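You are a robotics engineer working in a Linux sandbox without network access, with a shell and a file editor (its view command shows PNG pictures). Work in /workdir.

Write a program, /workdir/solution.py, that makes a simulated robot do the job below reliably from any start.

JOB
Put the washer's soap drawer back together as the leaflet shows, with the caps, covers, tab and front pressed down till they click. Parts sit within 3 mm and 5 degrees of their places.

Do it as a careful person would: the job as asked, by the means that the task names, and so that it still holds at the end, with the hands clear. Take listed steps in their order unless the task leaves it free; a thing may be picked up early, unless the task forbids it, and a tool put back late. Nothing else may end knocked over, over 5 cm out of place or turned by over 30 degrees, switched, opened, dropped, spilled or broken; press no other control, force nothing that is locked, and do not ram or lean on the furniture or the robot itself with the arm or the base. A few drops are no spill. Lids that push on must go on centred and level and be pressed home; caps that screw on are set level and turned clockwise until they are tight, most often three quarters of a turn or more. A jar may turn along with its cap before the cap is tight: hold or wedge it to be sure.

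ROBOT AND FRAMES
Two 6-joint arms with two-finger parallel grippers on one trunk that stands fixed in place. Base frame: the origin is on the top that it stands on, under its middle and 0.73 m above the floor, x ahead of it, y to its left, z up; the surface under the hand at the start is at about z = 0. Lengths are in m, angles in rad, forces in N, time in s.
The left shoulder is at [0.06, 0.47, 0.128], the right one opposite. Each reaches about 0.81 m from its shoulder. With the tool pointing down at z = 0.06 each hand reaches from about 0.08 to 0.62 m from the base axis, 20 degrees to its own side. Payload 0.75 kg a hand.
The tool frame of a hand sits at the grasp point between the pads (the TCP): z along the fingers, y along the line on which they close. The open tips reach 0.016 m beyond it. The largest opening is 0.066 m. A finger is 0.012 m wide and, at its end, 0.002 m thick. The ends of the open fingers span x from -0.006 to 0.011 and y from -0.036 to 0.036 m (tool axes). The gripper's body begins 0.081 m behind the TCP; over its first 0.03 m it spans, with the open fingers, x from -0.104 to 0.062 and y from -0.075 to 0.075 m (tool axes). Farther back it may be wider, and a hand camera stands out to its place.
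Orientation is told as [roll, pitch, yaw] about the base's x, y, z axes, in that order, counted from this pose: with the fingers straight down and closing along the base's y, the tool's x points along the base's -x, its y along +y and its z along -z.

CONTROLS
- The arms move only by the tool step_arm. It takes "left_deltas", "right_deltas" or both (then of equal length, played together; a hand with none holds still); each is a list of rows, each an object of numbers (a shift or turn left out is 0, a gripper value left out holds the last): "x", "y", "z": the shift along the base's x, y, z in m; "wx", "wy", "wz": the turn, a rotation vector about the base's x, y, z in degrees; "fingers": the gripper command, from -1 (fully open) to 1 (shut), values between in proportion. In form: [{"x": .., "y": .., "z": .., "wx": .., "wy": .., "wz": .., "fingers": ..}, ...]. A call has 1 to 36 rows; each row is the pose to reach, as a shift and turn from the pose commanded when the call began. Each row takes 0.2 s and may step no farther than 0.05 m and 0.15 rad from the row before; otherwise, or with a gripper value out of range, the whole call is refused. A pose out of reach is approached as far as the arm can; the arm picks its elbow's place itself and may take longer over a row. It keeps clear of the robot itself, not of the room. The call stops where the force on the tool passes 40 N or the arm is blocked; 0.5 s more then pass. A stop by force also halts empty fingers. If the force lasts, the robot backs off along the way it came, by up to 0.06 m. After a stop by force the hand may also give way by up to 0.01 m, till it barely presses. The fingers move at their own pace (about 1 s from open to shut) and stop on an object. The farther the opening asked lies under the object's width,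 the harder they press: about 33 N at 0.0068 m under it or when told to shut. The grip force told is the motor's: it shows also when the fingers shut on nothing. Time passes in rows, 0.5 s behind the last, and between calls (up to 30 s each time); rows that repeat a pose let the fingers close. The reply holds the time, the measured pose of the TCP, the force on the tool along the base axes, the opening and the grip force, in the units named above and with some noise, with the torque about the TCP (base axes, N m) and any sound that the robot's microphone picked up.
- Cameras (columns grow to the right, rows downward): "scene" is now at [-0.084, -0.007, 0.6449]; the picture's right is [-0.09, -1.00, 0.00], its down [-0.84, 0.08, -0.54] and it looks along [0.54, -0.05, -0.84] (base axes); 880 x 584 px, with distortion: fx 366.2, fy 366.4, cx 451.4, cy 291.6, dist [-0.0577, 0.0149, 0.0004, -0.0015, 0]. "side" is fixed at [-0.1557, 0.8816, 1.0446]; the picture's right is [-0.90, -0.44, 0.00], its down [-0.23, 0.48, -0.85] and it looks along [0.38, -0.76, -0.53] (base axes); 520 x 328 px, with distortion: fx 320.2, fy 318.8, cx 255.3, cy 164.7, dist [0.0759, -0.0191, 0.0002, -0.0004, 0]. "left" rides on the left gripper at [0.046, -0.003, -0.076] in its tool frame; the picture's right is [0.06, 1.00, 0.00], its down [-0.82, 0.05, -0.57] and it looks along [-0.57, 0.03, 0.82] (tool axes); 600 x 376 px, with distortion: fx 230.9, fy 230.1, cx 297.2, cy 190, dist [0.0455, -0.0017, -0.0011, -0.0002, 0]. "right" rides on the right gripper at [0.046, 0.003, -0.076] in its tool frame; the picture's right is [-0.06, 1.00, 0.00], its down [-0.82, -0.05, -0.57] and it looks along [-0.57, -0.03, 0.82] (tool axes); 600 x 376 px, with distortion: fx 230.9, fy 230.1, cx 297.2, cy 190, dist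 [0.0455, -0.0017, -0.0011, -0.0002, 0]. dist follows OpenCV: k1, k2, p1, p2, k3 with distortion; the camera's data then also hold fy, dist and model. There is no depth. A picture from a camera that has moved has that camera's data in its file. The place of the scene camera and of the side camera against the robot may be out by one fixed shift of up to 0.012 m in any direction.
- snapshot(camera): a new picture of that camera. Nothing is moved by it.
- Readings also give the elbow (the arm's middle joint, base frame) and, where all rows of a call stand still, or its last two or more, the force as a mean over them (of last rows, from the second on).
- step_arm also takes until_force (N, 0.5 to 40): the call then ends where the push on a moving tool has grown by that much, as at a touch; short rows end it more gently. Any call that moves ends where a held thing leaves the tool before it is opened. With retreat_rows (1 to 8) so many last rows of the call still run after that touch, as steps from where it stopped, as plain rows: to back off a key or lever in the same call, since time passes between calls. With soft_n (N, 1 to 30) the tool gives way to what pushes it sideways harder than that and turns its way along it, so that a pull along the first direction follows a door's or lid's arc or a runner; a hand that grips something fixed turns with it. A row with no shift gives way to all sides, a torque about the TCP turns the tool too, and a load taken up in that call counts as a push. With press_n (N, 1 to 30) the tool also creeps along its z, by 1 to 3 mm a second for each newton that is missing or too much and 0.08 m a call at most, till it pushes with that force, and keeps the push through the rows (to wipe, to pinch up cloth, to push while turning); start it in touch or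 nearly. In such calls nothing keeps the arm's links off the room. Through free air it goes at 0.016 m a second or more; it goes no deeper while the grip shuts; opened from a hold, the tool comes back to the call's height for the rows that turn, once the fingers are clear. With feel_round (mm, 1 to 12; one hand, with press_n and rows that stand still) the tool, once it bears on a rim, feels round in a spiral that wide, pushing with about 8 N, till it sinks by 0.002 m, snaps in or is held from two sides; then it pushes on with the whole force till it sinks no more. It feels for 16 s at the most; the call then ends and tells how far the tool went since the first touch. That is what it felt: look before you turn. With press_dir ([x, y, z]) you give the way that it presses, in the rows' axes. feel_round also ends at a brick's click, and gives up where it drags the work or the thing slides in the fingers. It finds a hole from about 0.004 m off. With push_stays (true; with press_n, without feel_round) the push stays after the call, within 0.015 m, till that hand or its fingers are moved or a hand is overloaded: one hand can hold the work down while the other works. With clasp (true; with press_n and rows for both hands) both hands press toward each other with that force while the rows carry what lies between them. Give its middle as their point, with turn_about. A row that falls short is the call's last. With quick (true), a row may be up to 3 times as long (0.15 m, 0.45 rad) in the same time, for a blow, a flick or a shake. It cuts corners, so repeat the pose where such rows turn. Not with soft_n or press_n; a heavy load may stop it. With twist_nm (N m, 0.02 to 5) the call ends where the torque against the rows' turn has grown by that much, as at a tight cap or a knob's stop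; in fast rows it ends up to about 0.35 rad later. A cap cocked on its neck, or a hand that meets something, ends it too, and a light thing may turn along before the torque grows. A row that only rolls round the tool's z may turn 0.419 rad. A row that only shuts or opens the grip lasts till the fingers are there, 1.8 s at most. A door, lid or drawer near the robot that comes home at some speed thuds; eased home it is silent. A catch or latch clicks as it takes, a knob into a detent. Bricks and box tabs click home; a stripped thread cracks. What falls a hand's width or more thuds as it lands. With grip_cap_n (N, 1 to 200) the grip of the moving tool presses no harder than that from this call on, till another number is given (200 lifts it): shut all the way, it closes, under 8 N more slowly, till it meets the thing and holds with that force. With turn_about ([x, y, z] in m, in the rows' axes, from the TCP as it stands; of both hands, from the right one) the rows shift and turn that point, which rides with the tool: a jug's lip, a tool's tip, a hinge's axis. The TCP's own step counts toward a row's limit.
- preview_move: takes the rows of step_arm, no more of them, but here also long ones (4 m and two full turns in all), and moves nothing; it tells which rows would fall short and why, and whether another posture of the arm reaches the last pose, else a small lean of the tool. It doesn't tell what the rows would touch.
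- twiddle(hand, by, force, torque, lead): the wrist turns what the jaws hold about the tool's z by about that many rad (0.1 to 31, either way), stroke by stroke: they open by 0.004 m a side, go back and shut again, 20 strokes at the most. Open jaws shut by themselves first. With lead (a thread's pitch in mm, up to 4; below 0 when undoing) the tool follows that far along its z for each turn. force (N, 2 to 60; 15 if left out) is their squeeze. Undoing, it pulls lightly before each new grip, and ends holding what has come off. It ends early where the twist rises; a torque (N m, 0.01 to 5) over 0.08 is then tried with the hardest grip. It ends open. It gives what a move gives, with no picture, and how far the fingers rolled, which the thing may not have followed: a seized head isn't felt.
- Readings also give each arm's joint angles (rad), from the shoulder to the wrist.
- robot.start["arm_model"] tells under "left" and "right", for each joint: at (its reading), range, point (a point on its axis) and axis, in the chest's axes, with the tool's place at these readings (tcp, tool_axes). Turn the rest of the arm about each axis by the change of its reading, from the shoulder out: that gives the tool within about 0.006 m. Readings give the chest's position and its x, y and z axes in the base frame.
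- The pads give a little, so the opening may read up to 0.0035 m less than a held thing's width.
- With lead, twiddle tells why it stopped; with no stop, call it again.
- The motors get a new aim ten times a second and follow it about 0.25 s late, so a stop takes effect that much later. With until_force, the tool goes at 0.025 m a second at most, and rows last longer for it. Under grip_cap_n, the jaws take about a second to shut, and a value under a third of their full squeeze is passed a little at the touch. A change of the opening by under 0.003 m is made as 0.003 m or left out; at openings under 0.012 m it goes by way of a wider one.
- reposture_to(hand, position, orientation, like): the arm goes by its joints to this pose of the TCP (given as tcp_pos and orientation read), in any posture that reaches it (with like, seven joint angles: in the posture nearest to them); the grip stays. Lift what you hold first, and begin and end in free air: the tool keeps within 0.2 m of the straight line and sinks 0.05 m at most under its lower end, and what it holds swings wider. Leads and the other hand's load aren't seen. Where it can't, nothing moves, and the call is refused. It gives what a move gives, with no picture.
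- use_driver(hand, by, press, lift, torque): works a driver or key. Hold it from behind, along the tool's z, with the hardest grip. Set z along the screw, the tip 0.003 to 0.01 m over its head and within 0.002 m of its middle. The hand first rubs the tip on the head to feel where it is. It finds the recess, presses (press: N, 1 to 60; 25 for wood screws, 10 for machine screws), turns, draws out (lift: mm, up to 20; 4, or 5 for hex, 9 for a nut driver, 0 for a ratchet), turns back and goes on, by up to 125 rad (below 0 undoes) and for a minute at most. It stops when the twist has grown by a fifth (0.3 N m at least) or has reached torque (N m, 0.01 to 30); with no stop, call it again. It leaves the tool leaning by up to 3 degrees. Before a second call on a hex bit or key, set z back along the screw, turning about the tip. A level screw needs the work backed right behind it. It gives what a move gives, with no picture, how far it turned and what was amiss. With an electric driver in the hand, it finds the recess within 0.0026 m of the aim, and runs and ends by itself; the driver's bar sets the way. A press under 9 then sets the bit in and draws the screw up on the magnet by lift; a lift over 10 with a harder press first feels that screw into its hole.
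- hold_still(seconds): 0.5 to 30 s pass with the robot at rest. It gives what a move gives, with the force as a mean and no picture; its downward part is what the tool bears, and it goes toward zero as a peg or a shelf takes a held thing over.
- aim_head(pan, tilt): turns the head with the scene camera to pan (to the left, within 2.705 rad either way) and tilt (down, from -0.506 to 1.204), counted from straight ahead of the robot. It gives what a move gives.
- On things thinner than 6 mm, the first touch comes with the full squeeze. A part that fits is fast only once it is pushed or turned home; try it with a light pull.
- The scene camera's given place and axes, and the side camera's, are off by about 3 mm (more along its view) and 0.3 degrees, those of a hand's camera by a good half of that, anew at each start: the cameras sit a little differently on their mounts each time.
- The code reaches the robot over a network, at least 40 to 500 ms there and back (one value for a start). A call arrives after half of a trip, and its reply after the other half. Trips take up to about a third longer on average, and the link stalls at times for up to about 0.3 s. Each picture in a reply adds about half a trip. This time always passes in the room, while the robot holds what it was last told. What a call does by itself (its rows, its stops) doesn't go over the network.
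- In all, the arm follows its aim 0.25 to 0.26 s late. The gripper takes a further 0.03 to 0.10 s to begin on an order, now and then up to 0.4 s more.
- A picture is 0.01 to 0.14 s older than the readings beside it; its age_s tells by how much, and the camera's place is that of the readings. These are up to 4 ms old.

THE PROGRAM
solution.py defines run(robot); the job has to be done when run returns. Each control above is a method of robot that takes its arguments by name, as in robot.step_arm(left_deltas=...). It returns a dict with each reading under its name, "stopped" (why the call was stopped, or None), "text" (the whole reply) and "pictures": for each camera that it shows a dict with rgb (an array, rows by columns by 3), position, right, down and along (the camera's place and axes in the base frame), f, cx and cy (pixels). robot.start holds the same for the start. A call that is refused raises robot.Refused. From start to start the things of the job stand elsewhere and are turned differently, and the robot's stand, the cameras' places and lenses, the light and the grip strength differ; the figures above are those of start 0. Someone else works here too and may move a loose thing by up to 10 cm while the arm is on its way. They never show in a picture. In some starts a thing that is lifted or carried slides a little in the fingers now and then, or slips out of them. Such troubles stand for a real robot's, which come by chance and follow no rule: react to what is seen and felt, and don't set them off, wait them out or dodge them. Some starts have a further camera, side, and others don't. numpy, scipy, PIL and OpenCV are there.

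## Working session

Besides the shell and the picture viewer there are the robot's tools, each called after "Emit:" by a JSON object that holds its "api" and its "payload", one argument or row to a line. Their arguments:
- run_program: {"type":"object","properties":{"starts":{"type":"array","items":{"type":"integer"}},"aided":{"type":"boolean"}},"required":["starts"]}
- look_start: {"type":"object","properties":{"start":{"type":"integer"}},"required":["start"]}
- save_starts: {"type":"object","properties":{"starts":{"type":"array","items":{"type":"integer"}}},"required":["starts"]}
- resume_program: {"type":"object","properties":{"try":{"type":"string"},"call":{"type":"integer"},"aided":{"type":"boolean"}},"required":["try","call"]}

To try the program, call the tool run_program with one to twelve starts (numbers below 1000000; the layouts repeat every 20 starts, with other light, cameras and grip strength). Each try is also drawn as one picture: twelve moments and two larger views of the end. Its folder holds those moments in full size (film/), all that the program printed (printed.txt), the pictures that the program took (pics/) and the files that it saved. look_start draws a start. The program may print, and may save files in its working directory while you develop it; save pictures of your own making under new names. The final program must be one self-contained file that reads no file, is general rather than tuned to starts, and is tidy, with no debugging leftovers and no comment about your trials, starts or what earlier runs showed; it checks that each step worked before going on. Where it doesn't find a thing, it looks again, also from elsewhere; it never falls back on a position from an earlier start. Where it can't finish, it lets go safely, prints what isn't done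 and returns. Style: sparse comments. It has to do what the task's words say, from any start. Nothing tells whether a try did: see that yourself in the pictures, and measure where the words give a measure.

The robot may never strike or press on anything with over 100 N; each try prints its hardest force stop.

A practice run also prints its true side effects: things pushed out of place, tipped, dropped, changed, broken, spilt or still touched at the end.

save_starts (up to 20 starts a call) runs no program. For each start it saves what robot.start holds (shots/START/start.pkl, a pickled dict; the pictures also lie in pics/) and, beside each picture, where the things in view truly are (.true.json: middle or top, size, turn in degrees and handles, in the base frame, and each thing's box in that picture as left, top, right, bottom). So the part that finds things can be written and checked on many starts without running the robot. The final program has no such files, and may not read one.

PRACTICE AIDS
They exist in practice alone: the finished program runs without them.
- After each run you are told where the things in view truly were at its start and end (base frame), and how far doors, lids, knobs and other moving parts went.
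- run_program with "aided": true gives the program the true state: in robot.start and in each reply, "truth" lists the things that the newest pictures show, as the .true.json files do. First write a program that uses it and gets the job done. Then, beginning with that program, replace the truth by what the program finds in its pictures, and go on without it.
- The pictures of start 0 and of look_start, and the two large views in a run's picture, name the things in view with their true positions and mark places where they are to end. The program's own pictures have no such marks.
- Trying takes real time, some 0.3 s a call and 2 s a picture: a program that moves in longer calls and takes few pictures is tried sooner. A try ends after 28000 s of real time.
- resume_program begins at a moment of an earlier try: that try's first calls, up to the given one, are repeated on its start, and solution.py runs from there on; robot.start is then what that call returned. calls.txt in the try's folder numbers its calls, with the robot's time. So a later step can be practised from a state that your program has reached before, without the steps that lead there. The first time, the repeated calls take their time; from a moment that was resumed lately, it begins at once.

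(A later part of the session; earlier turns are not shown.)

```bash
cd /workdir; cat dev/src/5_arms.py dev/src/4_things.py; cat dev/debug.py dev/mkresume.py dev/x_resume.py dev/mkback.py dev/build.sh
```

```text
# ---------------------------------------------------------------- arms

JOINTS = [0, 1, 3, 4, 5, 6]
DOWN = np.diag([-1.0, 1, -1])
OPEN = 0.066
REACH = 0.584  # from shoulder to wrist
LINK, MAST = 0.045, 0.05  # radii
PLAY = np.array([5, 10, 7, 3, 3, 5]) * 0.001  # how far friction lets each joint trail its aim
STIFFNESS = np.array([250, 250, 250, 80, 80, 80])  # N m per rad
TOUCH = 8  # N; friction alone reads less
PAD = np.array([2.5, 0, 11.5]) * MM
TIP = np.array([2.5, 0, 15.5]) * MM
# A finger's cross-sections: x from and to, y from and to (beyond half the opening), at z.
BLADE = np.array([(-3, 8, 0, 2.5, 15.5), (-13, 22, 4, 19.5, -42)]) * MM
ROOT = np.array([(-14, 25, 4, 28, -45), (-15, 25, 5, 42, -70)]) * MM
BODY = np.array([(-104, 62, -75, 75, -81), (-104, 62, -75, 75, -111)]) * MM
LENS = np.array([(36, 62, -13, 13, -70), (36, 62, -13, 13, -81)]) * MM


def tapered(sections, levels, across):
    """Points on the solid between two cross-sections."""
    return np.array([(x, y, z) for x0, x1, y0, y1, z in np.linspace(*sections, levels)
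                     for x in np.linspace(x0, x1, across[0]) for y in np.linspace(y0, y1, across[1])])


FINGER_POINTS = tapered(BLADE, 13, (3, 2)), tapered(ROOT, 2, (2, 3))
BODY_POINTS = tapered(BODY, 2, (6, 6)), tapered(LENS, 2, (2, 2))


def hand_solids(width):
    fingers = [(P + width / 2 * Y) * (1, side, 1) for side in (1, -1) for P in FINGER_POINTS]
    return fingers + list(BODY_POINTS)


HAND = np.vstack(hand_solids(OPEN))


def lean(T):
    return np.arccos(np.clip(-T[..., 2, 2], -1, 1))


def eased(n, slower=0.25):
    """n shares of a way that begins and ends slower."""
    s = np.linspace(0, 1, n + 1)[1:]
    return s - slower * np.sin(2 * np.pi * s) / (2 * np.pi)


def pointing(p, yaw, tilt=0.0):
    """A tool pose whose fingers lean out toward yaw."""
    return pose(p, turn(yaw * Z) @ turn(-tilt * Y) @ DOWN)


class Arm:
    """Moves a hand to true poses, allowing for its readings' errors and for the play that friction leaves."""

    def __init__(self, robot, name, side):
        self.robot, self.name, self.side = robot, name, side
        start, model = robot.start, robot.start["arm_model"][name]
        chest = np.array(start["chest position"])
        self.at, self.limits = np.array(model["at"])[JOINTS], np.array(model["range"])[JOINTS]
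        self.axes, self.pivots = unit(np.array(model["axis"], float)[JOINTS]), np.array(model["point"])[JOINTS] + chest
        u, _, vt = np.linalg.svd(np.array(model["tool_axes"]).T)
        self.home = pose(np.array(model["tcp"]) + chest, u @ vt)
        self.shoulder = self.pivots[1]
        self.errors, self.span = np.zeros(18), None  # of the joints, of the camera's mount, and the tool's sway
        self.read(start)
        self.command = self.forward(self.q)[0]
        self.mount = inv(self.command) @ camera_pose(start["pictures"][name])
        self.seen_at, self.view, self.balance, self.held, self.grip = self.q, None, None, None, None
        self.stopped = self.clicked = self.slipped = False
        self.sag, self.lead = np.array([0, 4, -10, -3, 2, 4]) * 0.001, np.zeros(6)
        self.rest = pointing((0.33, side * 0.47, 0.19), 0)

    def read(self, reply):
        R = Rotation.from_euler("xyz", reply[f"{self.name}_orientation"]).as_matrix() @ DOWN
        self.q = self.inverse(pose(reply[f"{self.name}_tcp_pos"], R), np.array(reply[f"{self.name}_joint angles"])[JOINTS])
        self.width = reply[f"{self.name}_gripper_width"]
        self.force = np.array(reply[f"{self.name}_contact_force"])

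    def forward(self, q):
        """The tool's pose, its Jacobian and the joints' places."""
        T, axes, pivots = np.eye(4), [], []
        for axis, pivot, angle in zip(self.axes, self.pivots, q - self.at):
            axes.append(T[:3, :3] @ axis)
            pivots.append(apply(T, pivot))
            R = turn(axis * angle)
            T = T @ pose(pivot - R @ pivot, R)
        T, axes, pivots = T @ self.home, np.array(axes), np.array(pivots)
        return T, np.vstack([np.cross(axes, T[:3, 3] - pivots).T, axes.T]), pivots

    def inverse(self, T, q):
        for _ in range(30):
            F, J, _ = self.forward(q)
            miss = np.r_[T[:3, 3] - F[:3, 3], turn_of(T[:3, :3] @ F[:3, :3].T)]
            step = np.linalg.solve(J.T @ J + 1e-7 * np.eye(6), J.T @ miss)
            q = q + step / max(1, abs(step).max() / 0.5)
            if abs(step).max() < 1e-3:
                break
        return q

    def tool(self):
        return self.forward(self.q + self.errors[:6])[0] @ twist(self.errors[12:])

    place = tool

    def camera(self):
        return self.tool() @ self.mount @ twist(self.errors[6:12])

    def joints_for(self, T, near):
        return self.inverse(T @ inv(twist(self.errors[12:])), near + self.errors[:6]) - self.errors[:6]

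    def outstretch(self, T):
        """From the shoulder to the wrist."""
        return T[..., :3, 3] - 0.2 * T[..., :3, 2] - self.shoulder

    def stretch(self, T):
        return norm(self.outstretch(T))

    def heading(self, T):
        """The tool's yaw, counted the way round that its wrist can turn, and the direction that the arm points in."""
        out = self.outstretch(T)
        ahead = np.arctan2(out[..., 1], out[..., 0])
        return ahead + (yaw_of(T[..., :3, :3] @ DOWN) - ahead + np.pi) % (2 * np.pi) - np.pi, ahead

    def between(self, A, B, shares):
        """Poses on the way from A to B, drawn in where they would be out of reach."""
        a, b, poses = self.heading(A)[0], self.heading(B)[0], []
        for s in shares:
            R = righting(-Z, A[:3, 2] * (1 - s) + B[:3, 2] * s) @ turn((a + (b - a) * s) * Z) @ DOWN
            T = pose(A[:3, 3] * (1 - s) + B[:3, 3] * s, R)
            out = self.outstretch(T)
            excess = norm(out[:2]) - np.sqrt(max(0.59 ** 2 - out[2] ** 2, 0))
            poses.append(shifted(T, -max(excess, 0) * unit(out * (1, 1, 0))))
        return poses

    def links(self, T):
        """Points along the wrist and forearm with the tool at T."""
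        out = self.outstretch(T)
        elbow = out / 2 + unit(np.cross(np.cross(out, Z), out)) * np.sqrt(max(0.303 ** 2 - out @ out / 4, 0))
        return self.shoulder + np.vstack([out + np.outer((0.08, 0.04), T[:3, 2]), np.linspace(out, elbow, 8)])

    def spheres(self, T):
        """Middles and radii of balls round the hand and the links."""
        hand, links = apply(T, HAND[::2]), self.links(T)
        return np.vstack([hand, links]), np.r_[np.full(len(hand), 0.008), np.full(len(links), LINK)]

    def clears_mast(self, T):
        hand = np.vstack([apply(backed(T, back), HAND) for back in (0, 0.055)])
        return min(norm(hand[:, :2]).min(), norm(self.links(T)[:, :2]).min() - LINK) > MAST

    def posture(self, T):
        """The joints that reach T with the wrist bent the usual way."""
        q = self.at
        for step in self.between(self.home, T, (0.25, 0.5, 0.75, 1)):
            q = self.joints_for(step, q)
        if q[4] < 0:
            q = q * (1, 1, 1, 1, -1, 1) + (0, 0, 0, np.pi, 0, np.pi)
        return (q + np.pi) % (2 * np.pi) - np.pi

    def at_ease(self, q, margin):
        """Whether the joints keep a margin from their ends, and the wrist from being straight."""
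        return bool(np.all((q > self.limits[:, 0] + margin) & (q < self.limits[:, 1] - margin))) and q[4] > 2 * margin

    def can_reach(self, T):
        yaw, ahead = self.heading(T)
        near = 0.22 < self.stretch(T) < REACH and abs(yaw - ahead) < 2.8
        return near and self.clears_mast(T) and self.at_ease(self.posture(T), 0.12)

    def above(self, T, height):
        """The pose T raised to a height, and righted as far as the wrist needs it there."""
        if height <= T[2, 3]:
            return T
        T, z = shifted(T, (height - T[2, 3]) * Z), T[:3, 2]
        poses = (pose(T[:3, 3], righting(z, (1 - s) * z - s * Z) @ T[:3, :3]) for s in (0, 0.3, 0.6, 1))
        return next((S for S in poses if self.posture(S)[4] < self.limits[4, 1] - 0.1), T)

    def can_follow(self, poses, margin):
        path = itertools.accumulate(poses, lambda q, T: self.joints_for(T, q), initial=self.q)
        return all(self.at_ease(q, margin) for q in path)

    def swing(self, A, B):
        """Poses on the way from A to B along which the wrist's joints turn evenly."""
        (a, b), poses = (q + self.errors[:6] for q in (self.joints_for(A, self.q), self.posture(B))), []
        for s in eased(int(abs(b - a).max() / 0.07) + 2):
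            q = a + s * (b - a)
            for _ in range(3):
                T, J, _ = self.forward(q)
                miss, J = (A + s * (B - A) - T)[:3, 3], J[:3, :3]
                q[:3] += np.linalg.solve(J.T @ J + 0.004 * np.eye(3), J.T @ miss)
                q[2] = max(q[2], min(a[2], b[2], 0.8))
            poses.append(self.forward(q)[0])
        return poses[:-1] + [B]

    def send(self, commands, width=None):
        """Plays commanded poses, in as many calls as they need."""
        poses = [self.command]
        for T in commands:
            A = poses[-1]
            d, w = T[:3, 3] - A[:3, 3], turn_of(T[:3, :3] @ A[:3, :3].T)
            n = int(max(norm(d) / 0.048, norm(w) / 0.145)) + 1
            poses += [pose(A[:3, 3] + d * k / n, turn(w * k / n) @ A[:3, :3]) for k in range(1, n + 1)]
        grip = {} if width is None else {"fingers": float(np.clip(1 - 2 * width / OPEN, -1, 1))}
        for first in range(1, len(poses), 36):
            batch, A = poses[first:first + 36], self.command
            steps = [np.r_[T[:3, 3] - A[:3, 3], turn_of(T[:3, :3] @ A[:3, :3].T) / DEG].round(7).tolist() for T in batch]
            rows = [dict(zip(("x", "y", "z", "wx", "wy", "wz"), step), **grip) for step in steps]
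            reply = self.robot.step_arm(**{f"{self.name}_deltas": rows})
            self.read(reply)
            text, self.command = reply["text"], batch[-1]
            for sound in re.findall("snap|click|pop", "".join(re.findall("heard:.*", text))):
                self.clicked = sound != "pop"
            self.slipped |= "left the tool" in text
            self.stopped = bool(reply["stopped"] or re.search("out of reach|leant on", text))
            if reply["stopped"]:
                self.command = self.forward(self.q)[0]
            elif "out of reach" in text:
                self.command = self.forward(self.q + self.sag + self.lead * PLAY)[0]
            if self.stopped:
                break

    def follow(self, poses, width=None):
        """Leads each joint by its play through the poses, and learns how far the joints sag."""
        q, commands = self.q, []
        for T in poses:
            last, q = q, self.joints_for(T, q)
            self.lead = np.clip(self.lead + np.clip((q - last) / 0.003, -0.6, 0.6), -1, 1)
            commands.append(self.forward(q + self.sag + self.lead * PLAY)[0])
        self.send(commands + commands[-1:], width)
        self.check_free()
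        self.sag += 0.4 * np.clip(q - self.q, -0.01, 0.01)

    def has_lost_hold(self):
        return self.slipped or self.width < min(0.005, self.grip.width - 0.004)

    def check_free(self):
        if self.stopped or self.force[2] > TOUCH or norm(self.force) > 2 * TOUCH:
            raise Trouble(f"the {self.name} hand was stopped on its way")

    def line(self, A, B, step=0.04):
        turning = abs(self.heading(B)[0] - self.heading(A)[0]) + angle_between(A[:3, 2], B[:3, 2])
        n = int(1.25 * max(norm(B[:3, 3] - A[:3, 3]) / step, turning / 0.125) + 1.9)
        return self.between(A, B, eased(n, 0.75 if step < 0.02 else 0.25))

    def move(self, T, width=None, step=0.04):
        self.follow(self.line(self.tool(), T, step), width)

    def slide(self, d, step=0.008):
        """Shifts the command without turning it, which disturbs the joints least."""
        n = int(norm(d) / step) + 1
        self.send([shifted(self.command, d * min(k / n, 1)) for k in range(1, n + 2)])

    def settle(self, T, tolerance, point=PAD, way=None):
        """Brings a point of the tool to where the pose T has it, always arriving from the same side and along way."""
        way = T[:3, 2] if way is None else way
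        side = np.cross(Z, T[:3, 3] - self.shoulder)
        side *= 0.016 * np.copysign(1, side @ way if abs(side @ way) > 0.025 else self.lead[0])
        for gain in (1, 1, 0.8, 0.6, 0.5, 0.5, 0.5):
            now = self.tool()
            miss, askew = apply(T, point) - apply(now, point), turn_of(T[:3, :3] @ now[:3, :3].T)
            if norm(miss - 0.65 * way * (miss @ way)) < tolerance and norm(askew) < 0.008 + 8 * tolerance:
                return
            askew *= gain * (norm(askew) > 0.007)
            shift = gain * miss - np.cross(askew, now[:3, :3] @ point)
            aim = pose(self.command[:3, 3] + shift, turn(askew) @ self.command[:3, :3])
            run_up = zip((1, 1, 0.6, 0.25, 0, 0, 0, 0), (1, 1, 0.75, 0.5, 0.3, 0.1, 0, 0))
            self.send([shifted(aim, -a * side - b * 0.010 * way) for a, b in run_up])
            self.check_free()

    def close_in(self, T):
        """Brings the pads the last bit to T, or nearly if the fingertips meet the table."""
        try:
            self.slide(apply(T, PAD) - apply(self.tool(), PAD))
            self.check_free()
            self.settle(T, 0.0014)
        except Trouble:
            if self.stopped or norm(apply(T, PAD) - apply(self.tool(), PAD)) > 0.004:
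                raise
            self.ease()

    def draw_back(self, d):
        """Shifts the hand, as far as it is within reach."""
        T = self.tool()
        self.slide(self.between(T, shifted(T, d), [1])[0][:3, 3] - T[:3, 3], 0.012)

    def lower(self, length, force):
        """Goes down until it has gone the length, bears with the force or hears a click."""
        top, sent, gone = self.tool()[2, 3], 0, 0
        while gone < length and self.force[2] < force and sent - gone < 0.025 and not self.clicked:
            step = 0.01 if sent and self.force[2] < 2.5 and length - gone > 0.016 else 0.005
            self.slide(-step * Z, 0.004)
            sent, gone = sent + step, top - self.tool()[2, 3]
            if self.stopped:
                break

    def press(self, most):
        """Bears straight down ever harder, until it hears a click."""
        start, q = self.command, self.inverse(self.command, self.q)
        per_newton = -self.forward(self.q)[1][2] / STIFFNESS
        for force in range(4, 60, 4):
            if self.clicked or self.force[2] > most:
                break
            self.send([self.forward(q + force * per_newton)[0]] * 3)
            if self.stopped:
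                return
        self.send([start] * 3)

    def ease(self):
        if self.force[2] > 3:
            self.slide((self.force[2] - 2) / 1500 * Z)

    def set_fingers(self, width):
        self.send([self.command] * (int(abs(width - self.width) / OPEN * 5) + 2), width)


# ---------------------------------------------------------------- things
< truncated lines 316-404 >
...,
                  Grip((0, 0, 6), Y, 15, 6)], (0, 0, 28), 3)


def front_panel(tub):
    """Face up it can only be taken aslant by an edge, with one fingertip slid under it."""
    grips = [Grip((-4.1, 0, 70), X, 16), Grip((-4.1, 0, 7), X, 16, 6)] + [Grip((9, y, 49), Y, 20, 2) for y in (-55, 55)]
    grips += [Grip((-7.9, y, 41 + 27.3 * end), unit(X + end * Z), 34, 6 + abs(y) / 25, 3) for end in (-1, 1)
              for y in (0, -25, 25)]
    return Thing("front panel", panel_shape(), tipped(Y, 0, -90, 180), tipped(Y, 90, 30, -30, 62, -62), 1,
                 tub, (-120.5, 0, 2), 30, grips, (-4.1, 0, 82))


def make_things():
    """The tub, the leaflet, and the parts in the leaflet's order."""
    tub = Thing("tub", tub_shape())
    leaflet = Thing("leaflet", Shape([(0, 3, -210, 210, 0, 306, 0)], step=8, pale=True), tipped(Y, 29))
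    cup = liquid_cup(tub)
    teal, yellow, blue, green = (176, 21, 0.25), (50, 14, 0.35), (210, 16, 0.42), (125, 35, 0.25)
    parts = [cap(f"{column} cap", 10, 42, teal, tub, (*post, 6), 35) for column, post in zip(("bleach", "softener"), POSTS)]
    parts += [cover("softener cover", 130, blue, tub, -60.4), cover("bleach cover", 100, green, tub, 0),
              gate("right gate", tub, 81.25, -60.4), gate("left gate", tub, 58.15, 60.4), cup,
              release_tab(tub), cap("short cap", 9, 36, yellow, cup, (-12.1, 0, 6), 28), front_panel(tub)]
    return tub, leaflet, parts



# ======================================================== development only
import pickle, time, traceback, sys
np.set_printoptions(precision=1, suppress=True, linewidth=220)
LOG = dict(calls=[], views=[])
CFG = {}
class Recorder:
    def __init__(s, robot): s.robot, s.start, s.Refused, s.truth, s.t = robot, robot.start, robot.Refused, {}, 0; s.note(robot.start)
    def note(s, r):
        s.t = r.get('t', s.t)
        if r.get('truth') and r.get('pictures'): s.truth = r['truth']
    def __getattr__(s, name):
        def call(**kw):
            r = getattr(s.robot, name)(**kw); s.note(r)
            LOG['calls'].append((name, kw, {k: ({c: {a: b for a, b in p.items() if a != 'rgb'} for c, p in v.items()} if k == 'pictures' else v) for k, v in r.items()}))
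            extra = [l for l in r['text'].split('\n') if name != 'snapshot' and not l.startswith(('left_', 'right_', 'chest', 'head', 't:', 'stops so', 'truth')) and 'joints allow' not in l]
            if extra: say('  ROBOT', extra)
            return r
        return call
DBG = []
def say(*a):
    DBG.append(' '.join(map(str, (f'[{len(LOG["calls"])} {REC.t:.0f}s]', *a))))
    if CFG.get('replay'): print(DBG[-1])
    else: open('debug.txt', 'a').write(DBG[-1] + '\n')
KEY = {'tub': 'tub', 'leaflet': 'leaflet', 'liquid': 'cup', 'release': 'tab', 'front': 'panel', 'short': 'short', 'right': 'gate', 'left': 'gate'}
def truth_err(w, thing):
    tub = [t for t in REC.truth if 'tub' in t['name']]
    c = [t for t in REC.truth if KEY.get(thing.name.split()[0], 'long' if 'cap' in thing.name else thing.name) in t['name']]
    if not c: return ''
    e = min((thing.middle() - t['centre'] for t in c), key=norm)
    return f'err {e * 1000}'
def rel(thing):
    if thing.host is None or thing.host.T is None or thing.T is None: return ''
    D = inv(thing.goal()) @ thing.place(); D = min(thing.spun(D), key=lambda T: norm(turn_of(T)))
    return f'seat {D[:3,3]*1000} {turn_of(D)/DEG}' if norm(D[:2, 3]) < 0.02 else f'at {thing.middle()*1000} up {thing.place()[2,2]:.2f} yaw {yaw_of(thing.place())/DEG:.0f}'
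def wrap(cls, name, after=None, before=None):
    f = getattr(cls, name)
    def g(*a, **k):
        if before: before(*a, **k)
        r = f(*a, **k)
        if after: after(r, *a, **k)
        return r
    setattr(cls, name, g)
_fit = fit; FITS = []
def fit(*a, **k):
    r = _fit(*a, **k); FITS.append(r); return r
def after_track(r, w, eye, thing, lenient=False):
    view = eye.view
    a, b = FITS[0], FITS[-1]
    sd = np.sqrt(np.diag(w.P)[thing.span])
    say(' ', 'track', eye.name, thing.name, 'ok' if r else 'FAIL', f'{a.count}/{a.share:.2f}/{a.support:.0f} {b.count}/{b.share:.2f}/{b.support:.0f}', 'JUMP' if b.support > 1.1 * a.support + (1 if thing.shape.hue else 4) and b.share > GOOD else '', rel(thing) if thing.host else thing.middle() * 1000, truth_err(w, thing))
    LOG['views'].append(dict(call=SNAP[0], cam=eye.name, T=view.T.copy(), thing=thing.name, ok=r, places={t.name: t.place() for t in w.things if t.T is not None}, hands=[(a.name, a.tool(), a.width) for a in w.arms], balance=eye.balance))
SNAP = [0]
def after_snap(r, w, eye): SNAP[0] = len(LOG['calls'])
wrap(World, 'track', after_track, lambda *a, **k: FITS.clear()); wrap(World, 'snap', after_snap)
wrap(World, 'find', lambda r, w, eye, thing, within=None: say('  find', 'ok' if r else 'FAILED', eye.name, thing.name, *[f'{f.count}/{f.share:.2f}/{f.score:.0f}/{f.T[2,2]:.1f}' for f in sorted(RATES, key=lambda f: -f.score)[:4]], f'cpu {time.process_time():.0f}'), lambda *a: RATES.clear())
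RATES = []; wrap(World, 'rate', lambda r, *a: RATES.append(r))
def after_plan(m, p, thing):
    a, b = m.start @ inv(m.hold), m.goal @ inv(m.hold)
    say('PLAN', thing.name, m.arm.name, 'seat' if m.seats else 'table' if m.steady else 'rescue', 'held' if thing.holder else '', f'cost {lean(b)/DEG:.0f} pick yaw {m.arm.heading(a)[0]/DEG:.0f} lean {lean(a)/DEG:.0f}; goal yaw {m.arm.heading(b)[0]/DEG:.0f} lean {lean(b)/DEG:.0f} cpu {time.process_time():.0f}')
wrap(Planner, 'plan', after_plan)
def state(arm): return f'F {arm.force} w {arm.width*1000:.1f} ' + (rel(arm.held) if arm.held else f'tcp {arm.tool()[:3,3]*1000}')
def after_follow(r, arm, poses, width=None):
    T = arm.tool(); e = T[:3, 3] - poses[-1][:3, 3]
    say('    move', arm.name, len(poses), 'miss', e * 1000, f'{norm(turn_of(inv(T) @ poses[-1]))/DEG:.1f}deg', state(arm))
wrap(Arm, 'follow', after_follow)
N0 = [0]
def mark(*a, **k): N0[0] = len(LOG['calls'])
wrap(Arm, 'settle', lambda r, arm, T, tol, point=PAD, way=None: say('    settle', arm.name, len(LOG['calls']) - N0[0], 'miss', (apply(arm.tool(), point) - apply(T, point)) * 1000, f'{norm(turn_of(inv(arm.tool()) @ T))/DEG:.1f}deg', state(arm)), mark)
wrap(Arm, 'slide', lambda r, arm, d, step=0: say('    slide', arm.name, d * 1000, state(arm)))
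wrap(Arm, 'set_fingers', lambda r, arm, w: say('    fingers', arm.name, f'{w*1000:.0f} -> {arm.width*1000:.1f}'))
for n in ('pick', 'set_down', 'insert', 'press', 'inspect', 'confirm', 'make_room'):
    if hasattr(Job, n): wrap(Job, n, before=lambda j, thing, *a, n=n, **k: say(n.upper(), thing.name))
wrap(Job, 'overview', before=lambda j: say('OVERVIEW'))
wrap(World, 'accept', lambda r, w, t: say('HOME', t.name))
wrap(World, 'check_top', lambda r, w, v, t: say('NOTE top', t.top_known, f'{t.place()[2,2]:.1f}'))
wrap(Arm, 'press', lambda r, arm, most: say('    press', arm.name, len(LOG['calls']) - N0[0], [np.array(c[2][arm.name + '_contact_force']) for c in LOG['calls'][-3:-1] if c[0] == 'step_arm'], state(arm)), mark)
wrap(Trouble, '__init__', lambda r, s, *a: 'could not be brought' in a[0] or say('TROUBLE', *a))
def main(job): job.run()
def only(job, names):
    job.survey()
    for thing in job.world.parts:
        if any(n in thing.name for n in names):
            try: job.work_on(thing, lambda: thing.home)
            except job.mishaps:
                say('GAVE UP', thing.name); print('GAVE UP', thing.name); job.finish()
    job.finish()
def run(robot):
    global REC, JOB
    REC = Recorder(robot); LOG['start'] = robot.start
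    try:
        JOB = Job(REC); main(JOB)
    except Exception: say(traceback.format_exc()); print(traceback.format_exc()[-300:])
    finally:
        say('END cpu', time.process_time())
        if not CFG.get('replay'): pickle.dump(LOG, open('log.pkl', 'wb'))
# mkresume.py START n_home  -> dev/x_resume.py : dev add-on for resume_program (first n parts taken as home)
import pickle,sys,numpy as np
S=pickle.load(open(f'/workdir/shots/{sys.argv[1]}/start.pkl','rb'))
def plain(v):
    if isinstance(v,dict): return {k:plain(x) for k,x in v.items() if k not in ('rgb','text','truth')}
    if isinstance(v,(list,tuple,np.ndarray)): return [plain(x) for x in v]
    return v.item() if hasattr(v,'item') else v
open('/workdir/dev/x_resume.py','w').write(f'''START = {plain(S)!r}
NHOME = {sys.argv[2]}
_Rinit = Recorder.__init__
def _init(s, robot):
    _Rinit(s, robot); s.start = START
Recorder.__init__ = _init
def main(job):
    r = job.robot.hold_still(seconds=0.5)
    for arm in job.arms:
        arm.read(r); arm.command = arm.forward(arm.q + arm.sag)[0]
    w = job.world
    for t in w.parts[:NHOME]: t.T = t.seat; t.holder = t.host; t.home = True
    hidden = w.parts[:NHOME]
    for t in hidden:
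        t.T = None
        host, at = t.host, t.seat[:3, 3]
        while host:
            host.looks = host.looks.with_solid(t.shape, at); host, at = host.host, at + host.seat[:3, 3]
    job.survey()
    for t in hidden: w.reset(t, t.seat, 0.5, 0.5, t.host)
    try:
        for thing in w.parts[NHOME:NHOME + CFG.get('count', 9)]:
            thing.backdrop = CFG.get('backdrop')
            job.work_on(thing, lambda: thing.home)
    except job.mishaps as m: print('GAVE UP', m)
    job.finish()
''')
START = {'stopped': None, 't': 0.0, 'left_tcp_pos': [0.3382, 0.0994, 0.2217], 'left_orientation': [0.019, 0.014, -0.009], 'left_contact_force': [1.1, 0.3, 0.7], 'left_ft_torque': [-0.01, -0.02, 0.04], 'left_gripper_width': 0.066, 'left_gripper_force': 0.1, 'left_joint angles': [0.927, 0.396, 0.0, 1.044, 0.0, 1.726, 0.918], 'left_elbow': [0.1621, 0.3341, 0.382], 'right_tcp_pos': [0.319, -0.1498, 0.2229], 'right_orientation': [-0.016, 0.012, 0.007], 'right_contact_force': [0.2, 0.3, -0.1], 'right_ft_torque': [0.03, -0.02, 0.0], 'right_gripper_width': 0.066, 'right_gripper_force': 0.0, 'right_joint angles': [0.89, 0.194, 0.0, 1.339, 0.0, 1.63, 0.883], 'right_elbow': [0.133, -0.3798, 0.411], 'chest position': [0.0001, -0.0001, 0.128], 'chest axes': [[1.0, -0.0002, 0.0], [0.0002, 1.0, 0.0], [0.0, 0.0, 1.0]], 'head pan, tilt': [-0.201, 1.012], 'pictures': {'scene': {'position': [-0.0864, -0.015, 0.6437], 'right': [-0.1997, -0.9799, 0.0], 'down': [-0.8314, 0.1694, -0.5293], 'along': [0.5186, -0.1057, -0.8484], 'f': 393.1, 'cx': 451.4, 'cy': 291.6, 'fy': 393.3, 'dist': [-0.0577, 0.0149, 0.0004, -0.0015, 0.0], 'model': 'radial', 'age_s': 0.018}, 'right': {'position': [0.2729, -0.1462, 0.3008], 'right': [0.0526, 0.9984, -0.0162], 'down': [0.8243, -0.0343, 0.5651], 'along': [0.5637, -0.0432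, -0.8249], 'f': 230.9, 'cx': 297.2, 'cy': 190.0, 'fy': 230.1, 'dist': [0.0455, -0.0017, -0.0011, -0.0002, 0.0], 'model': 'radial', 'age_s': 0.026}, 'left': {'position': [0.2931, 0.096, 0.2976], 'right': [-0.0514, 0.9985, 0.0193], 'down': [0.8253, 0.0317, 0.5639], 'along': [0.5623, 0.0449, -0.8256], 'f': 230.9, 'cx': 297.2, 'cy': 190.0, 'fy': 230.1, 'dist': [0.0455, -0.0017, -0.0011, -0.0002, 0.0], 'model': 'radial', 'age_s': 0.018}, 'side': {'position': [0.5185, 0.7187, 0.9151], 'right': [-0.994, 0.1092, 0.0], 'down': [0.0649, 0.5909, -0.8041], 'along': [-0.0878, -0.7993, -0.5945], 'f': 261.2, 'cx': 255.3, 'cy': 164.7, 'fy': 260.0, 'dist': [0.0759, -0.0191, 0.0002, -0.0004, 0.0], 'model': 'radial', 'age_s': 0.021}}, 'arm_model': {'left': {'at': [0.92677, 0.39584, 0.00017, 1.04283, 0.00052, 1.72631, 0.91752], 'range': [[-3.05433, 3.05433], [-1.81514, 1.22173], [0.0, 0.0], [0.03491, 3.10669], [-3.05433, 3.05433], [-1.8326, 2.19911], [-3.05433, 3.05433]], 'point': [[0.06, 0.47, -0.048], [0.06, 0.47, 0.0], [0.06, 0.47, 0.0], [0.1624, 0.3336, 0.2539], [0.2814, 0.175, 0.2802], [0.341, 0.0957, 0.2934], [0.3395, 0.0977, 0.1887]], 'axis': [[0.0, 0.0, -1.0], [0.7997, 0.6004, 0.0], [0.0, 0.0, 0.0], [0.7997, 0.6004, 0.0], [-0.5951, 0.7928, -0.1318], [0.7998, 0.6003, -0.0004], [0.0144, -0.0185, 0.9997]], 'slides': [False, False, False, False, False, False, False], 'tcp': [0.3382, 0.0994, 0.0937], 'tool_axes': [[-0.9999, 0.0084, 0.0138], [0.0087, 0.9998, 0.0184], [-0.0136, 0.0185, -0.9997]]}, 'right': {'at': [0.89047, 0.19338, 0.0, 1.33797, 0.00035, 1.63066, 0.88296], 'range': [[-3.05433, 3.05433], [-1.81514, 1.22173], [0.0, 0.0], [0.03491, 3.10669], [-3.05433, 3.05433], [-1.8326, 2.19911], [-3.05433, 3.05433]], 'point': [[0.06, -0.47, -0.048], [0.06, -0.47, 0.0], [0.06, -0.47, 0.0],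 [0.133, -0.3797, 0.283], [0.2588, -0.2244, 0.2909], [0.3216, -0.1467, 0.2948], [0.3202, -0.1483, 0.1901]], 'axis': [[0.0, 0.0, 1.0], [-0.7774, 0.629, 0.0], [0.0, 0.0, 0.0], [-0.7774, 0.629, 0.0], [0.6286, 0.7768, 0.0394], [-0.7774, 0.629, 0.0004], [-0.0132, -0.0157, -0.9998]], 'slides': [False, False, False, False, False, False, False], 'tcp': [0.319, -0.1498, 0.0951], 'tool_axes': [[-0.9999, -0.0066, 0.0125], [-0.0068, 0.9999, -0.0156], [-0.0124, -0.0157, -0.9998]]}}}
NHOME = 4
_Rinit = Recorder.__init__
def _init(s, robot):
    _Rinit(s, robot); s.start = START
Recorder.__init__ = _init
def main(job):
    r = job.robot.hold_still(seconds=0.5)
    for arm in job.arms:
        arm.read(r); arm.command = arm.forward(arm.q + arm.sag)[0]
    w = job.world
    for t in w.parts[:NHOME]: t.T = t.seat; t.holder = t.host; t.home = True
    hidden = w.parts[:NHOME]
    for t in hidden:
        t.T = None
        host, at = t.host, t.seat[:3, 3]
        while host:
            host.looks = host.looks.with_solid(t.shape, at); host, at = host.host, at + host.seat[:3, 3]
    job.survey()
    for t in hidden: w.reset(t, t.seat, 0.5, 0.5, t.host)
    try:
        for thing in w.parts[NHOME:NHOME + CFG.get('count', 9)]:
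            thing.backdrop = CFG.get('backdrop')
            job.work_on(thing, lambda: thing.home)
    except job.mishaps as m: print('GAVE UP', m)
    job.finish()
# mkback.py RUN call -> dev/x38.py : embeds that head picture as backdrop for x_resume.py
import sys,base64; A=sys.argv[1:]; sys.argv=sys.argv[:1]; __name__='x'
exec(open('/workdir/dev/t28.py').read())
R=Run(A[0]); w=world(R,int(A[1]))
for p in w.parts:
    if p.T is not None and p.is_seated(p.place()): w.accept(p)
t=[p for p in w.parts if A[2] in p.name][0]; w.note_backdrop(t); b=t.backdrop
enc=lambda im,ext,*a: base64.b64encode(cv2.imencode(ext,im,*a)[1]).decode()
open('/workdir/dev/x38.py','w').write(f'''import base64
_dec = lambda s: cv2.imdecode(np.frombuffer(base64.b64decode(s), np.uint8), -1)
class _B:
    T = np.array({b.T.tolist()})
    image = np.float32(_dec("{enc(np.uint8(np.clip(b.image+.5,0,255)),'.jpg',[1,93])}"))
    free = _dec("{enc(b.free,'.png')}")
CFG['backdrop'] = _B
_survey = Job.survey
def survey(job):
    lost = job.world.parts[NHOME]; job.world.things.remove(lost); _survey(job); job.world.things.append(lost)
Job.survey = survey
''')
#!/bin/bash
# build.sh [extra.py ...] : development build; build.sh final : the program alone
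cd /workdir/dev
if [ "$1" = final ]; then cat src/[1-9]_*.py > ../solution.py; else cat src/[1-9]_*.py debug.py "$@" > ../solution.py; fi
python3 -m py_compile ../solution.py && wc -l ../solution.py
```

```bash
cd /workdir; for d in runs/023_* runs/033_* runs/036_*; do echo "$d calls $(wc -l < $d/calls.txt) scenes $(ls $d/pics | grep -c scene.png) t $(tail -1 $d/calls.txt | cut -d' ' -f2)"; done; grep -l "left the tool" runs/*/debug.txt | wc -l; grep -h "left the tool" runs/*/debug.txt | cut -c1-260 | head -20; grep -c "left the tool" runs/*/debug.txt | grep -v ":0"
```

```text
runs/023_start100 calls 588 scenes 11 t 1065.7
runs/023_start101 calls 532 scenes 13 t 1015.2
runs/023_start102 calls 535 scenes 26 t 1296.8
runs/023_start103 calls 642 scenes 24 t 1111.1
runs/023_start104 calls 561 scenes 13 t 1023.0
runs/023_start105 calls 549 scenes 12 t 1119.9
runs/023_start106 calls 560 scenes 13 t 1075.4
runs/023_start107 calls 524 scenes 12 t 1011.3
runs/023_start108 calls 558 scenes 12 t 1098.6
runs/023_start109 calls 502 scenes 12 t 898.9
runs/033_start110 calls 518 scenes 12 t 1022.0
runs/033_start111 calls 518 scenes 13 t 1044.0
runs/033_start112 calls 557 scenes 12 t 1081.3
runs/033_start113 calls 536 scenes 12 t 984.4
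runs/033_start114 calls 601 scenes 42 t 1289.6
runs/033_start115 calls 577 scenes 20 t 1169.7
runs/033_start116 calls 541 scenes 12 t 1148.7
runs/033_start117 calls 598 scenes 17 t 1387.2
runs/033_start118 calls 556 scenes 12 t 1061.3
runs/033_start119 calls 501 scenes 12 t 936.5
runs/036_start120 calls 580 scenes 13 t 1072.2
runs/036_start121 calls 538 scenes 13 t 1018.5
runs/036_start122 calls 516 scenes 12 t 924.2
runs/036_start123 calls 538 scenes 12 t 1044.9
runs/036_start124 calls 602 scenes 12 t 1324.5
runs/036_start125 calls 414 scenes 22 t 998.1
runs/036_start126 calls 488 scenes 12 t 933.8
runs/036_start127 calls 534 scenes 12 t 985.2
runs/036_start128 calls 553 scenes 12 t 1108.0
runs/036_start129 calls 557 scenes 13 t 1022.9
27
[435 807s]   ROBOT ['stopped in row 7 (right hand): the held thing left the tool; the commanded pose is now the measured one']
[586 1213s]   ROBOT ['stopped in row 9 (right hand): the held thing left the tool; the commanded pose is now the measured one']
[354 674s]   ROBOT ['stopped in row 4 (right hand): the held thing left the tool; the commanded pose is now the measured one']
[405 768s]   ROBOT ['stopped in row 6 (right hand): the held thing left the tool; the commanded pose is now the measured one']
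[633 1602s]   ROBOT ['stopped in row 4 (right hand): the held thing left the tool; the commanded pose is now the measured one']
[703 1966s]   ROBOT ['stopped in row 3 (right hand): the held thing left the tool; the commanded pose is now the measured one']
[239 422s]   ROBOT ['stopped in row 20 (left hand): the held thing left the tool; the commanded pose is now the measured one']
[212 373s]   ROBOT ['stopped in row 20 (left hand): the held thing left the tool; the commanded pose is now the measured one']
[1314 2492s]   ROBOT ['stopped in row 4 (right hand): the held thing left the tool; the commanded pose is now the measured one']
[467 872s]   ROBOT ['stopped in row 4 (right hand): the held thing left the tool; the commanded pose is now the measured one']
[68 177s]   ROBOT ['heard: thud', 'stopped in row 8 (right hand): the held thing left the tool; the commanded pose is now the measured one']
[29 88s]   ROBOT ['stopped in row 7 (right hand): the held thing left the tool; the commanded pose is now the measured one']
[59 160s]   ROBOT ['stopped in row 7 (right hand): the held thing left the tool; the commanded pose is now the measured one']
[156 343s]   ROBOT ['stopped in row 7 (left hand): the held thing left the tool; the commanded pose is now the measured one']
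[296 597s]   ROBOT ['stopped in row 7 (left hand): the held thing left the tool; the commanded pose is now the measured one']
[115 266s]   ROBOT ['stopped in row 5 (right hand): the held thing left the tool; the commanded pose is now the measured one']
[32 88s]   ROBOT ['stopped in row 12 (left hand): the held thing left the tool; the commanded pose is now the measured one']
[214 434s]   ROBOT ['stopped in row 6 (right hand): the held thing left the tool; the commanded pose is now the measured one']
[575 1133s]   ROBOT ['stopped in row 7 (right hand): the held thing left the tool; the commanded pose is now the measured one']
[211 376s]   ROBOT ['stopped in row 20 (left hand): the held thing left the tool; the commanded pose is now the measured one']
runs/012_start3/debug.txt:2
runs/012_start7/debug.txt:2
runs/013_start2/debug.txt:2
runs/014_start26/debug.txt:1
runs/014_start29/debug.txt:1
runs/015_start36/debug.txt:1
runs/015_start38/debug.txt:1
runs/016_start41/debug.txt:1
runs/016_start45/debug.txt:1
runs/017_start1000/debug.txt:3
runs/017_start1008/debug.txt:1
runs/017_start1014/debug.txt:2
runs/018_start1031/debug.txt:1
runs/022_start1090/debug.txt:2
runs/022_start1093/debug.txt:1
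runs/022_start1099/debug.txt:1
runs/028_start2002/debug.txt:2
runs/028_start2005/debug.txt:2
runs/028_start2006/debug.txt:1
runs/028_start2009/debug.txt:1
runs/028_start2011/debug.txt:2
runs/029_start2008/debug.txt:1
runs/029_start2014/debug.txt:1
runs/029_start2015/debug.txt:2
runs/029_start2016/debug.txt:1
runs/029_start2017/debug.txt:1
runs/029_start2018/debug.txt:1
```

```bash
cd /workdir; cat dev/src/4_things.py; cat dev/t32.py dev/t28.py
```

```text
# ---------------------------------------------------------------- things

UPRIGHT = [np.eye(3)]


def tipped(axis, *degrees):
    return [turn(a * DEG * axis) for a in degrees]


class Grip:
    """Where fingers take a thing, the axis on which they close, its width there and their gap from it, in mm."""

    def __init__(self, point, axis, width, cost=0, gap=6):
        self.point, self.axis, self.width, self.cost = np.array(point) * MM, axis, width * MM, cost
        self.opening, self.square = (width + 2 * gap) * MM, max(abs(axis)) > 0.99


class Thing:
    """A shape and, once found, its pose T: in the base frame, or in that of its holder.

    It can be set down in the turns stands, and may also be found in the turns lies; spins counts the turns about its z
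    that look alike. A part has a seat (mm) in its host and begins to enter it at the height travel above that.
    If it clicks, it has a button: the point to be pressed on. Its seat may have a funnel, so many mm wide.
    """

    def __init__(self, name, shape, stands=UPRIGHT, lies=(), spins=1, host=None, seat=(0, 0, 0), travel=0, grips=(),
                 button=None, funnel=0):
        self.name, self.shape, self.stands, self.lies, self.spins, self.host = name, shape, stands, lies, spins, host
        self.seat, self.travel, self.grips = pose(np.array(seat) * MM), travel * MM, grips
        self.button, self.funnel = None if button is None else np.array(button) * MM, funnel * MM
        self.round, self.looks = not len(shape.boxes), shape
        self.T = self.former = self.holder = self.span = self.backdrop = None
        self.last_seen = self.last_held = np.array([0.35, 0, 0])
        self.tries = self.unseen = 0
        self.inspected = self.top_known = self.in_the_way = self.home = False

    def place(self):
        return self.holder.place() @ self.T if self.holder else self.T

    def goal(self):
        return self.host.place() @ self.seat

    def middle(self):
        return self.last_seen if self.T is None else apply(self.place(), self.shape.centre)

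    def lowest(self, T):
        return apply(T, self.shape.points)[:, 2].min()

    def spun(self, T):
        return [T @ pose(R=turn(2 * np.pi * k / self.spins * Z)) for k in range(self.spins)]

    def spun_like(self, T, goal):
        return min(self.spun(T), key=lambda S: norm(turn_of(inv(S) @ goal)))

    def is_near(self, T, goal, shift, angle):
        """Whether the poses T and goal differ by less than so many mm and degrees, spins aside."""
        askew = angle_between(T[:3, 2], goal[:3, 2]) if self.round else norm(turn_of(inv(self.spun_like(T, goal)) @ goal))
        return norm(apply(T, self.shape.centre) - apply(goal, self.shape.centre)) < shift * MM and askew < angle * DEG

    def is_seated(self, T):
        return self.host is not None and self.host.T is not None and self.is_near(T, self.goal(), 3, 5)


def cap(name, radius, height, hue, host, seat, travel):
    return Thing(name, Shape(rods=[(0, 0, radius, 0, height, 1.5)], hue=hue, step=2), tipped(Y, 0, 90), (), 24,
                 host, seat, travel, [Grip((0, 0, height - 13), Y, 2 * radius)], (0, 0, height))


def cover(name, length, hue, tub, y):
    return Thing(name, cover_shape(length, hue), UPRIGHT, tipped(Y, 20, -20) + tipped(X, 25, -25), 1,
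                 tub, (length / 2 - 102, y, 51), 7, [Grip((9, 0, 17), Y, 12)], (4, 0, 26))


def gate(name, tub, x, y):
    shape = Shape([(-2, 2, -28, 28, 0, 52, 0), (-6, 6, -12, 12, 51, 72, 1.5)], hue=(266, 26, 0.2))
    return Thing(name, shape, tipped(Y, 86), tipped(Y, 0, 35, 65, 105) + tipped(X, 90), 2, tub, (x, y, 4), 54,
                 [Grip((0, 0, 61), X, 12), Grip((0, 0, 63), Y, 24, 1), Grip((0, 0, 42), Y, 56, 6, 4.5)]
                 + [Grip((0, y, z), X, 4, 8) for y, z in ((20, 28), (-20, 28), (0, 10))])


def liquid_cup(tub):
    return Thing("liquid cup", cup_shape(), tipped(X, 0, 90, -90) + tipped(Y, 90, -90), tipped(Y, -160), 1,
                 tub, (-53, 60.4, 4), 54,
                 [Grip((41.5, 0, 62), Y, 26), Grip((41.5, 0, 62), X, 12, 1), Grip((10, 0, 22), Y, 56, 6, 4.5)])


def release_tab(tub):
    shape = Shape([(-21, 21, -14, 14, 14, 28, 2.5), (-10.5, 10.5, -7.5, 7.5, 0, 15, 0.5)], hue=(27, 16, 0.5), step=2)
    return Thing("release tab", shape, tipped(X, 0, 90, 180), tipped(X, 67) + tipped(Y, 55, 90), 2, tub, (68, 0, 41), 13,
                 [Grip((0, 0, 20), Y, 28), Grip((0, 0, 20), X, 42, 1), Grip((13, 0, 21), Y, 28, 6), Grip((0, 0, 6), X, 21, 6),
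                  Grip((0, 0, 6), Y, 15, 6)], (0, 0, 28), 3)


def front_panel(tub):
    """Face up it can only be taken aslant by an edge, with one fingertip slid under it."""
    grips = [Grip((-4.1, 0, 70), X, 16), Grip((-4.1, 0, 7), X, 16, 6)] + [Grip((9, y, 49), Y, 20, 2) for y in (-55, 55)]
    grips += [Grip((-7.9, y, 41 + 27.3 * end), unit(X + end * Z), 34, 6 + abs(y) / 25, 3) for end in (-1, 1)
              for y in (0, -25, 25)]
    return Thing("front panel", panel_shape(), tipped(Y, 0, -90, 180), tipped(Y, 90, 30, -30, 62, -62), 1,
                 tub, (-120.5, 0, 2), 30, grips, (-4.1, 0, 82))


def make_things():
    """The tub, the leaflet, and the parts in the leaflet's order."""
    tub = Thing("tub", tub_shape())
    leaflet = Thing("leaflet", Shape([(0, 3, -210, 210, 0, 306, 0)], step=8, pale=True), tipped(Y, 29))
    cup = liquid_cup(tub)
    teal, yellow, blue, green = (176, 21, 0.25), (50, 14, 0.35), (210, 16, 0.42), (125, 35, 0.25)
    parts = [cap(f"{column} cap", 10, 42, teal, tub, (*post, 6), 35) for column, post in zip(("bleach", "softener"), POSTS)]
    parts += [cover("softener cover", 130, blue, tub, -60.4), cover("bleach cover", 100, green, tub, 0),
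              gate("right gate", tub, 81.25, -60.4), gate("left gate", tub, 58.15, 60.4), cup,
              release_tab(tub), cap("short cap", 9, 36, yellow, cup, (-12.1, 0, 6), 28), front_panel(tub)]
    return tub, leaflet, parts


# why does a plan fail:  RUN_startS call thing
exec(open('/workdir/dev/t28.py').read().split("if __name__")[0])
from collections import Counter
def setup(run,call,name):
    R=Run(run); w=world(R,call); t=[t for t in w.parts if name in t.name][0]; t.top_known=True
    for p in w.parts:
        if p is not t and p.T is not None and p.is_seated(p.place()): w.accept(p)
    return R,w,t
def why(w,t):
    pl=Planner(w); C=Counter()
    for h,g,c in ways_to_hold(t):
      for S in t.spun(t.place()):
        for arm in w.arms:
            T=S@inv(h)
            if not np.isfinite(pl.strain(arm,T)): continue
            hand=np.vstack(hand_solids(g.opening)); key=(tuple(g.point*1000),tuple(g.axis),arm.name)
            if apply(T,hand)[:,2].min()<t.lowest(S)+0.0015: C[key+('floor',)]+=1; continue
            P=np.vstack([apply(backed(T,b),hand) for b in (0,.015,.03)])
            bad=[o.name for o in w.things if o is not t and o.T is not None and o.shape.distance(apply(inv(o.place()),P)).min()<0.0015]
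            C[key+(','.join(bad) or ('ok' if pl.fits(arm,T,g.opening,t.lowest(S),.04,t) else 'reach'),)]+=1
    for k,v in sorted(C.items()): print('  ',*[np.array(x) if isinstance(x,tuple) else x for x in k],v)
    try: m=pl.plan(t); a,b=m.start@inv(m.hold),m.goal@inv(m.hold); print('  plan',m.arm.name,m.seats,m.grip.point*1000,m.grip.axis,f'lean {lean(a)/DEG:.0f} -> {lean(b)/DEG:.0f} up {m.goal[2,2]:.1f}')
    except Trouble as e: print('  ',e)
if __name__=='__main__' and len(sys.argv)>1:
  for a in sys.argv[1:]:
    run,call,name=a.split(':'); print(a); R,w,t=setup(run,int(call),name); why(w,t)
# replay find on logged views:  RUN head_call [hand_call] thing...
import time,cProfile,pstats
exec(open('/workdir/dev/lib.py').read())
def world(R,call):
    class F: start=R.L['start']
    w=World(F); v=R.view(call); w.head.view=v; w.head.given=v.T; w.head.balance=1; w.P[w.head.span,w.head.span]*=.05
    for t in w.things:
        if t.name in v.places: w.reset(t,v.places[t.name],1,1)
    return w
_rate=World.rate; RATES=[]
def rate(*a): r=_rate(*a); RATES.append(r); return r
World.rate=rate
def hand(w,R,call):
    v=R.view(call); a=[a for a in w.arms if a.name==v.cam][0]; a.view=v; a.camera=lambda: v.T; a.balance=1; w.P[a.span,a.span]*=.001; return a
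def tryfind(w,eye,name,within=9):
    t=[t for t in w.things if name in t.name][0]; old=t.middle(); w.forget(t); RATES.clear(); c=time.process_time(); ok=w.find(eye,t,within)
    print(f'  {eye.name} {t.name} {ok} moved {norm(t.middle()-old)*1000:.0f}',f'up {t.T[2,2]:.2f} seated {t.is_seated(t.T)}' if ok else '',*[f'{f.count}/{f.share:.2f}/{f.score:.0f}/{f.T[2,2]:.1f}' for f in sorted(RATES,key=lambda f:-f.score)[:5]],f'cpu {time.process_time()-c:.1f}',flush=True)
    return t
if __name__=='__main__' and len(sys.argv)==1:
  for run,h,c,name in (('013_start2',522,524,'panel'),('013_start2',537,539,'panel'),('013_start8',513,515,'panel'),('013_start8',519,521,'panel'),('013_start2',152,154,'softener cover'),('013_start4',437,439,'panel'),('013_start7',452,454,'panel')):
    R=Run(run); w=world(R,h); print(run,h)
    if 'panel' in name: w.forget([t for t in w.parts if 'cup' in t.name][0])
    tryfind(w,w.head,name); tryfind(w,hand(w,R,c),name,.2)
  tryfind(w,w.head,'leaflet')
```

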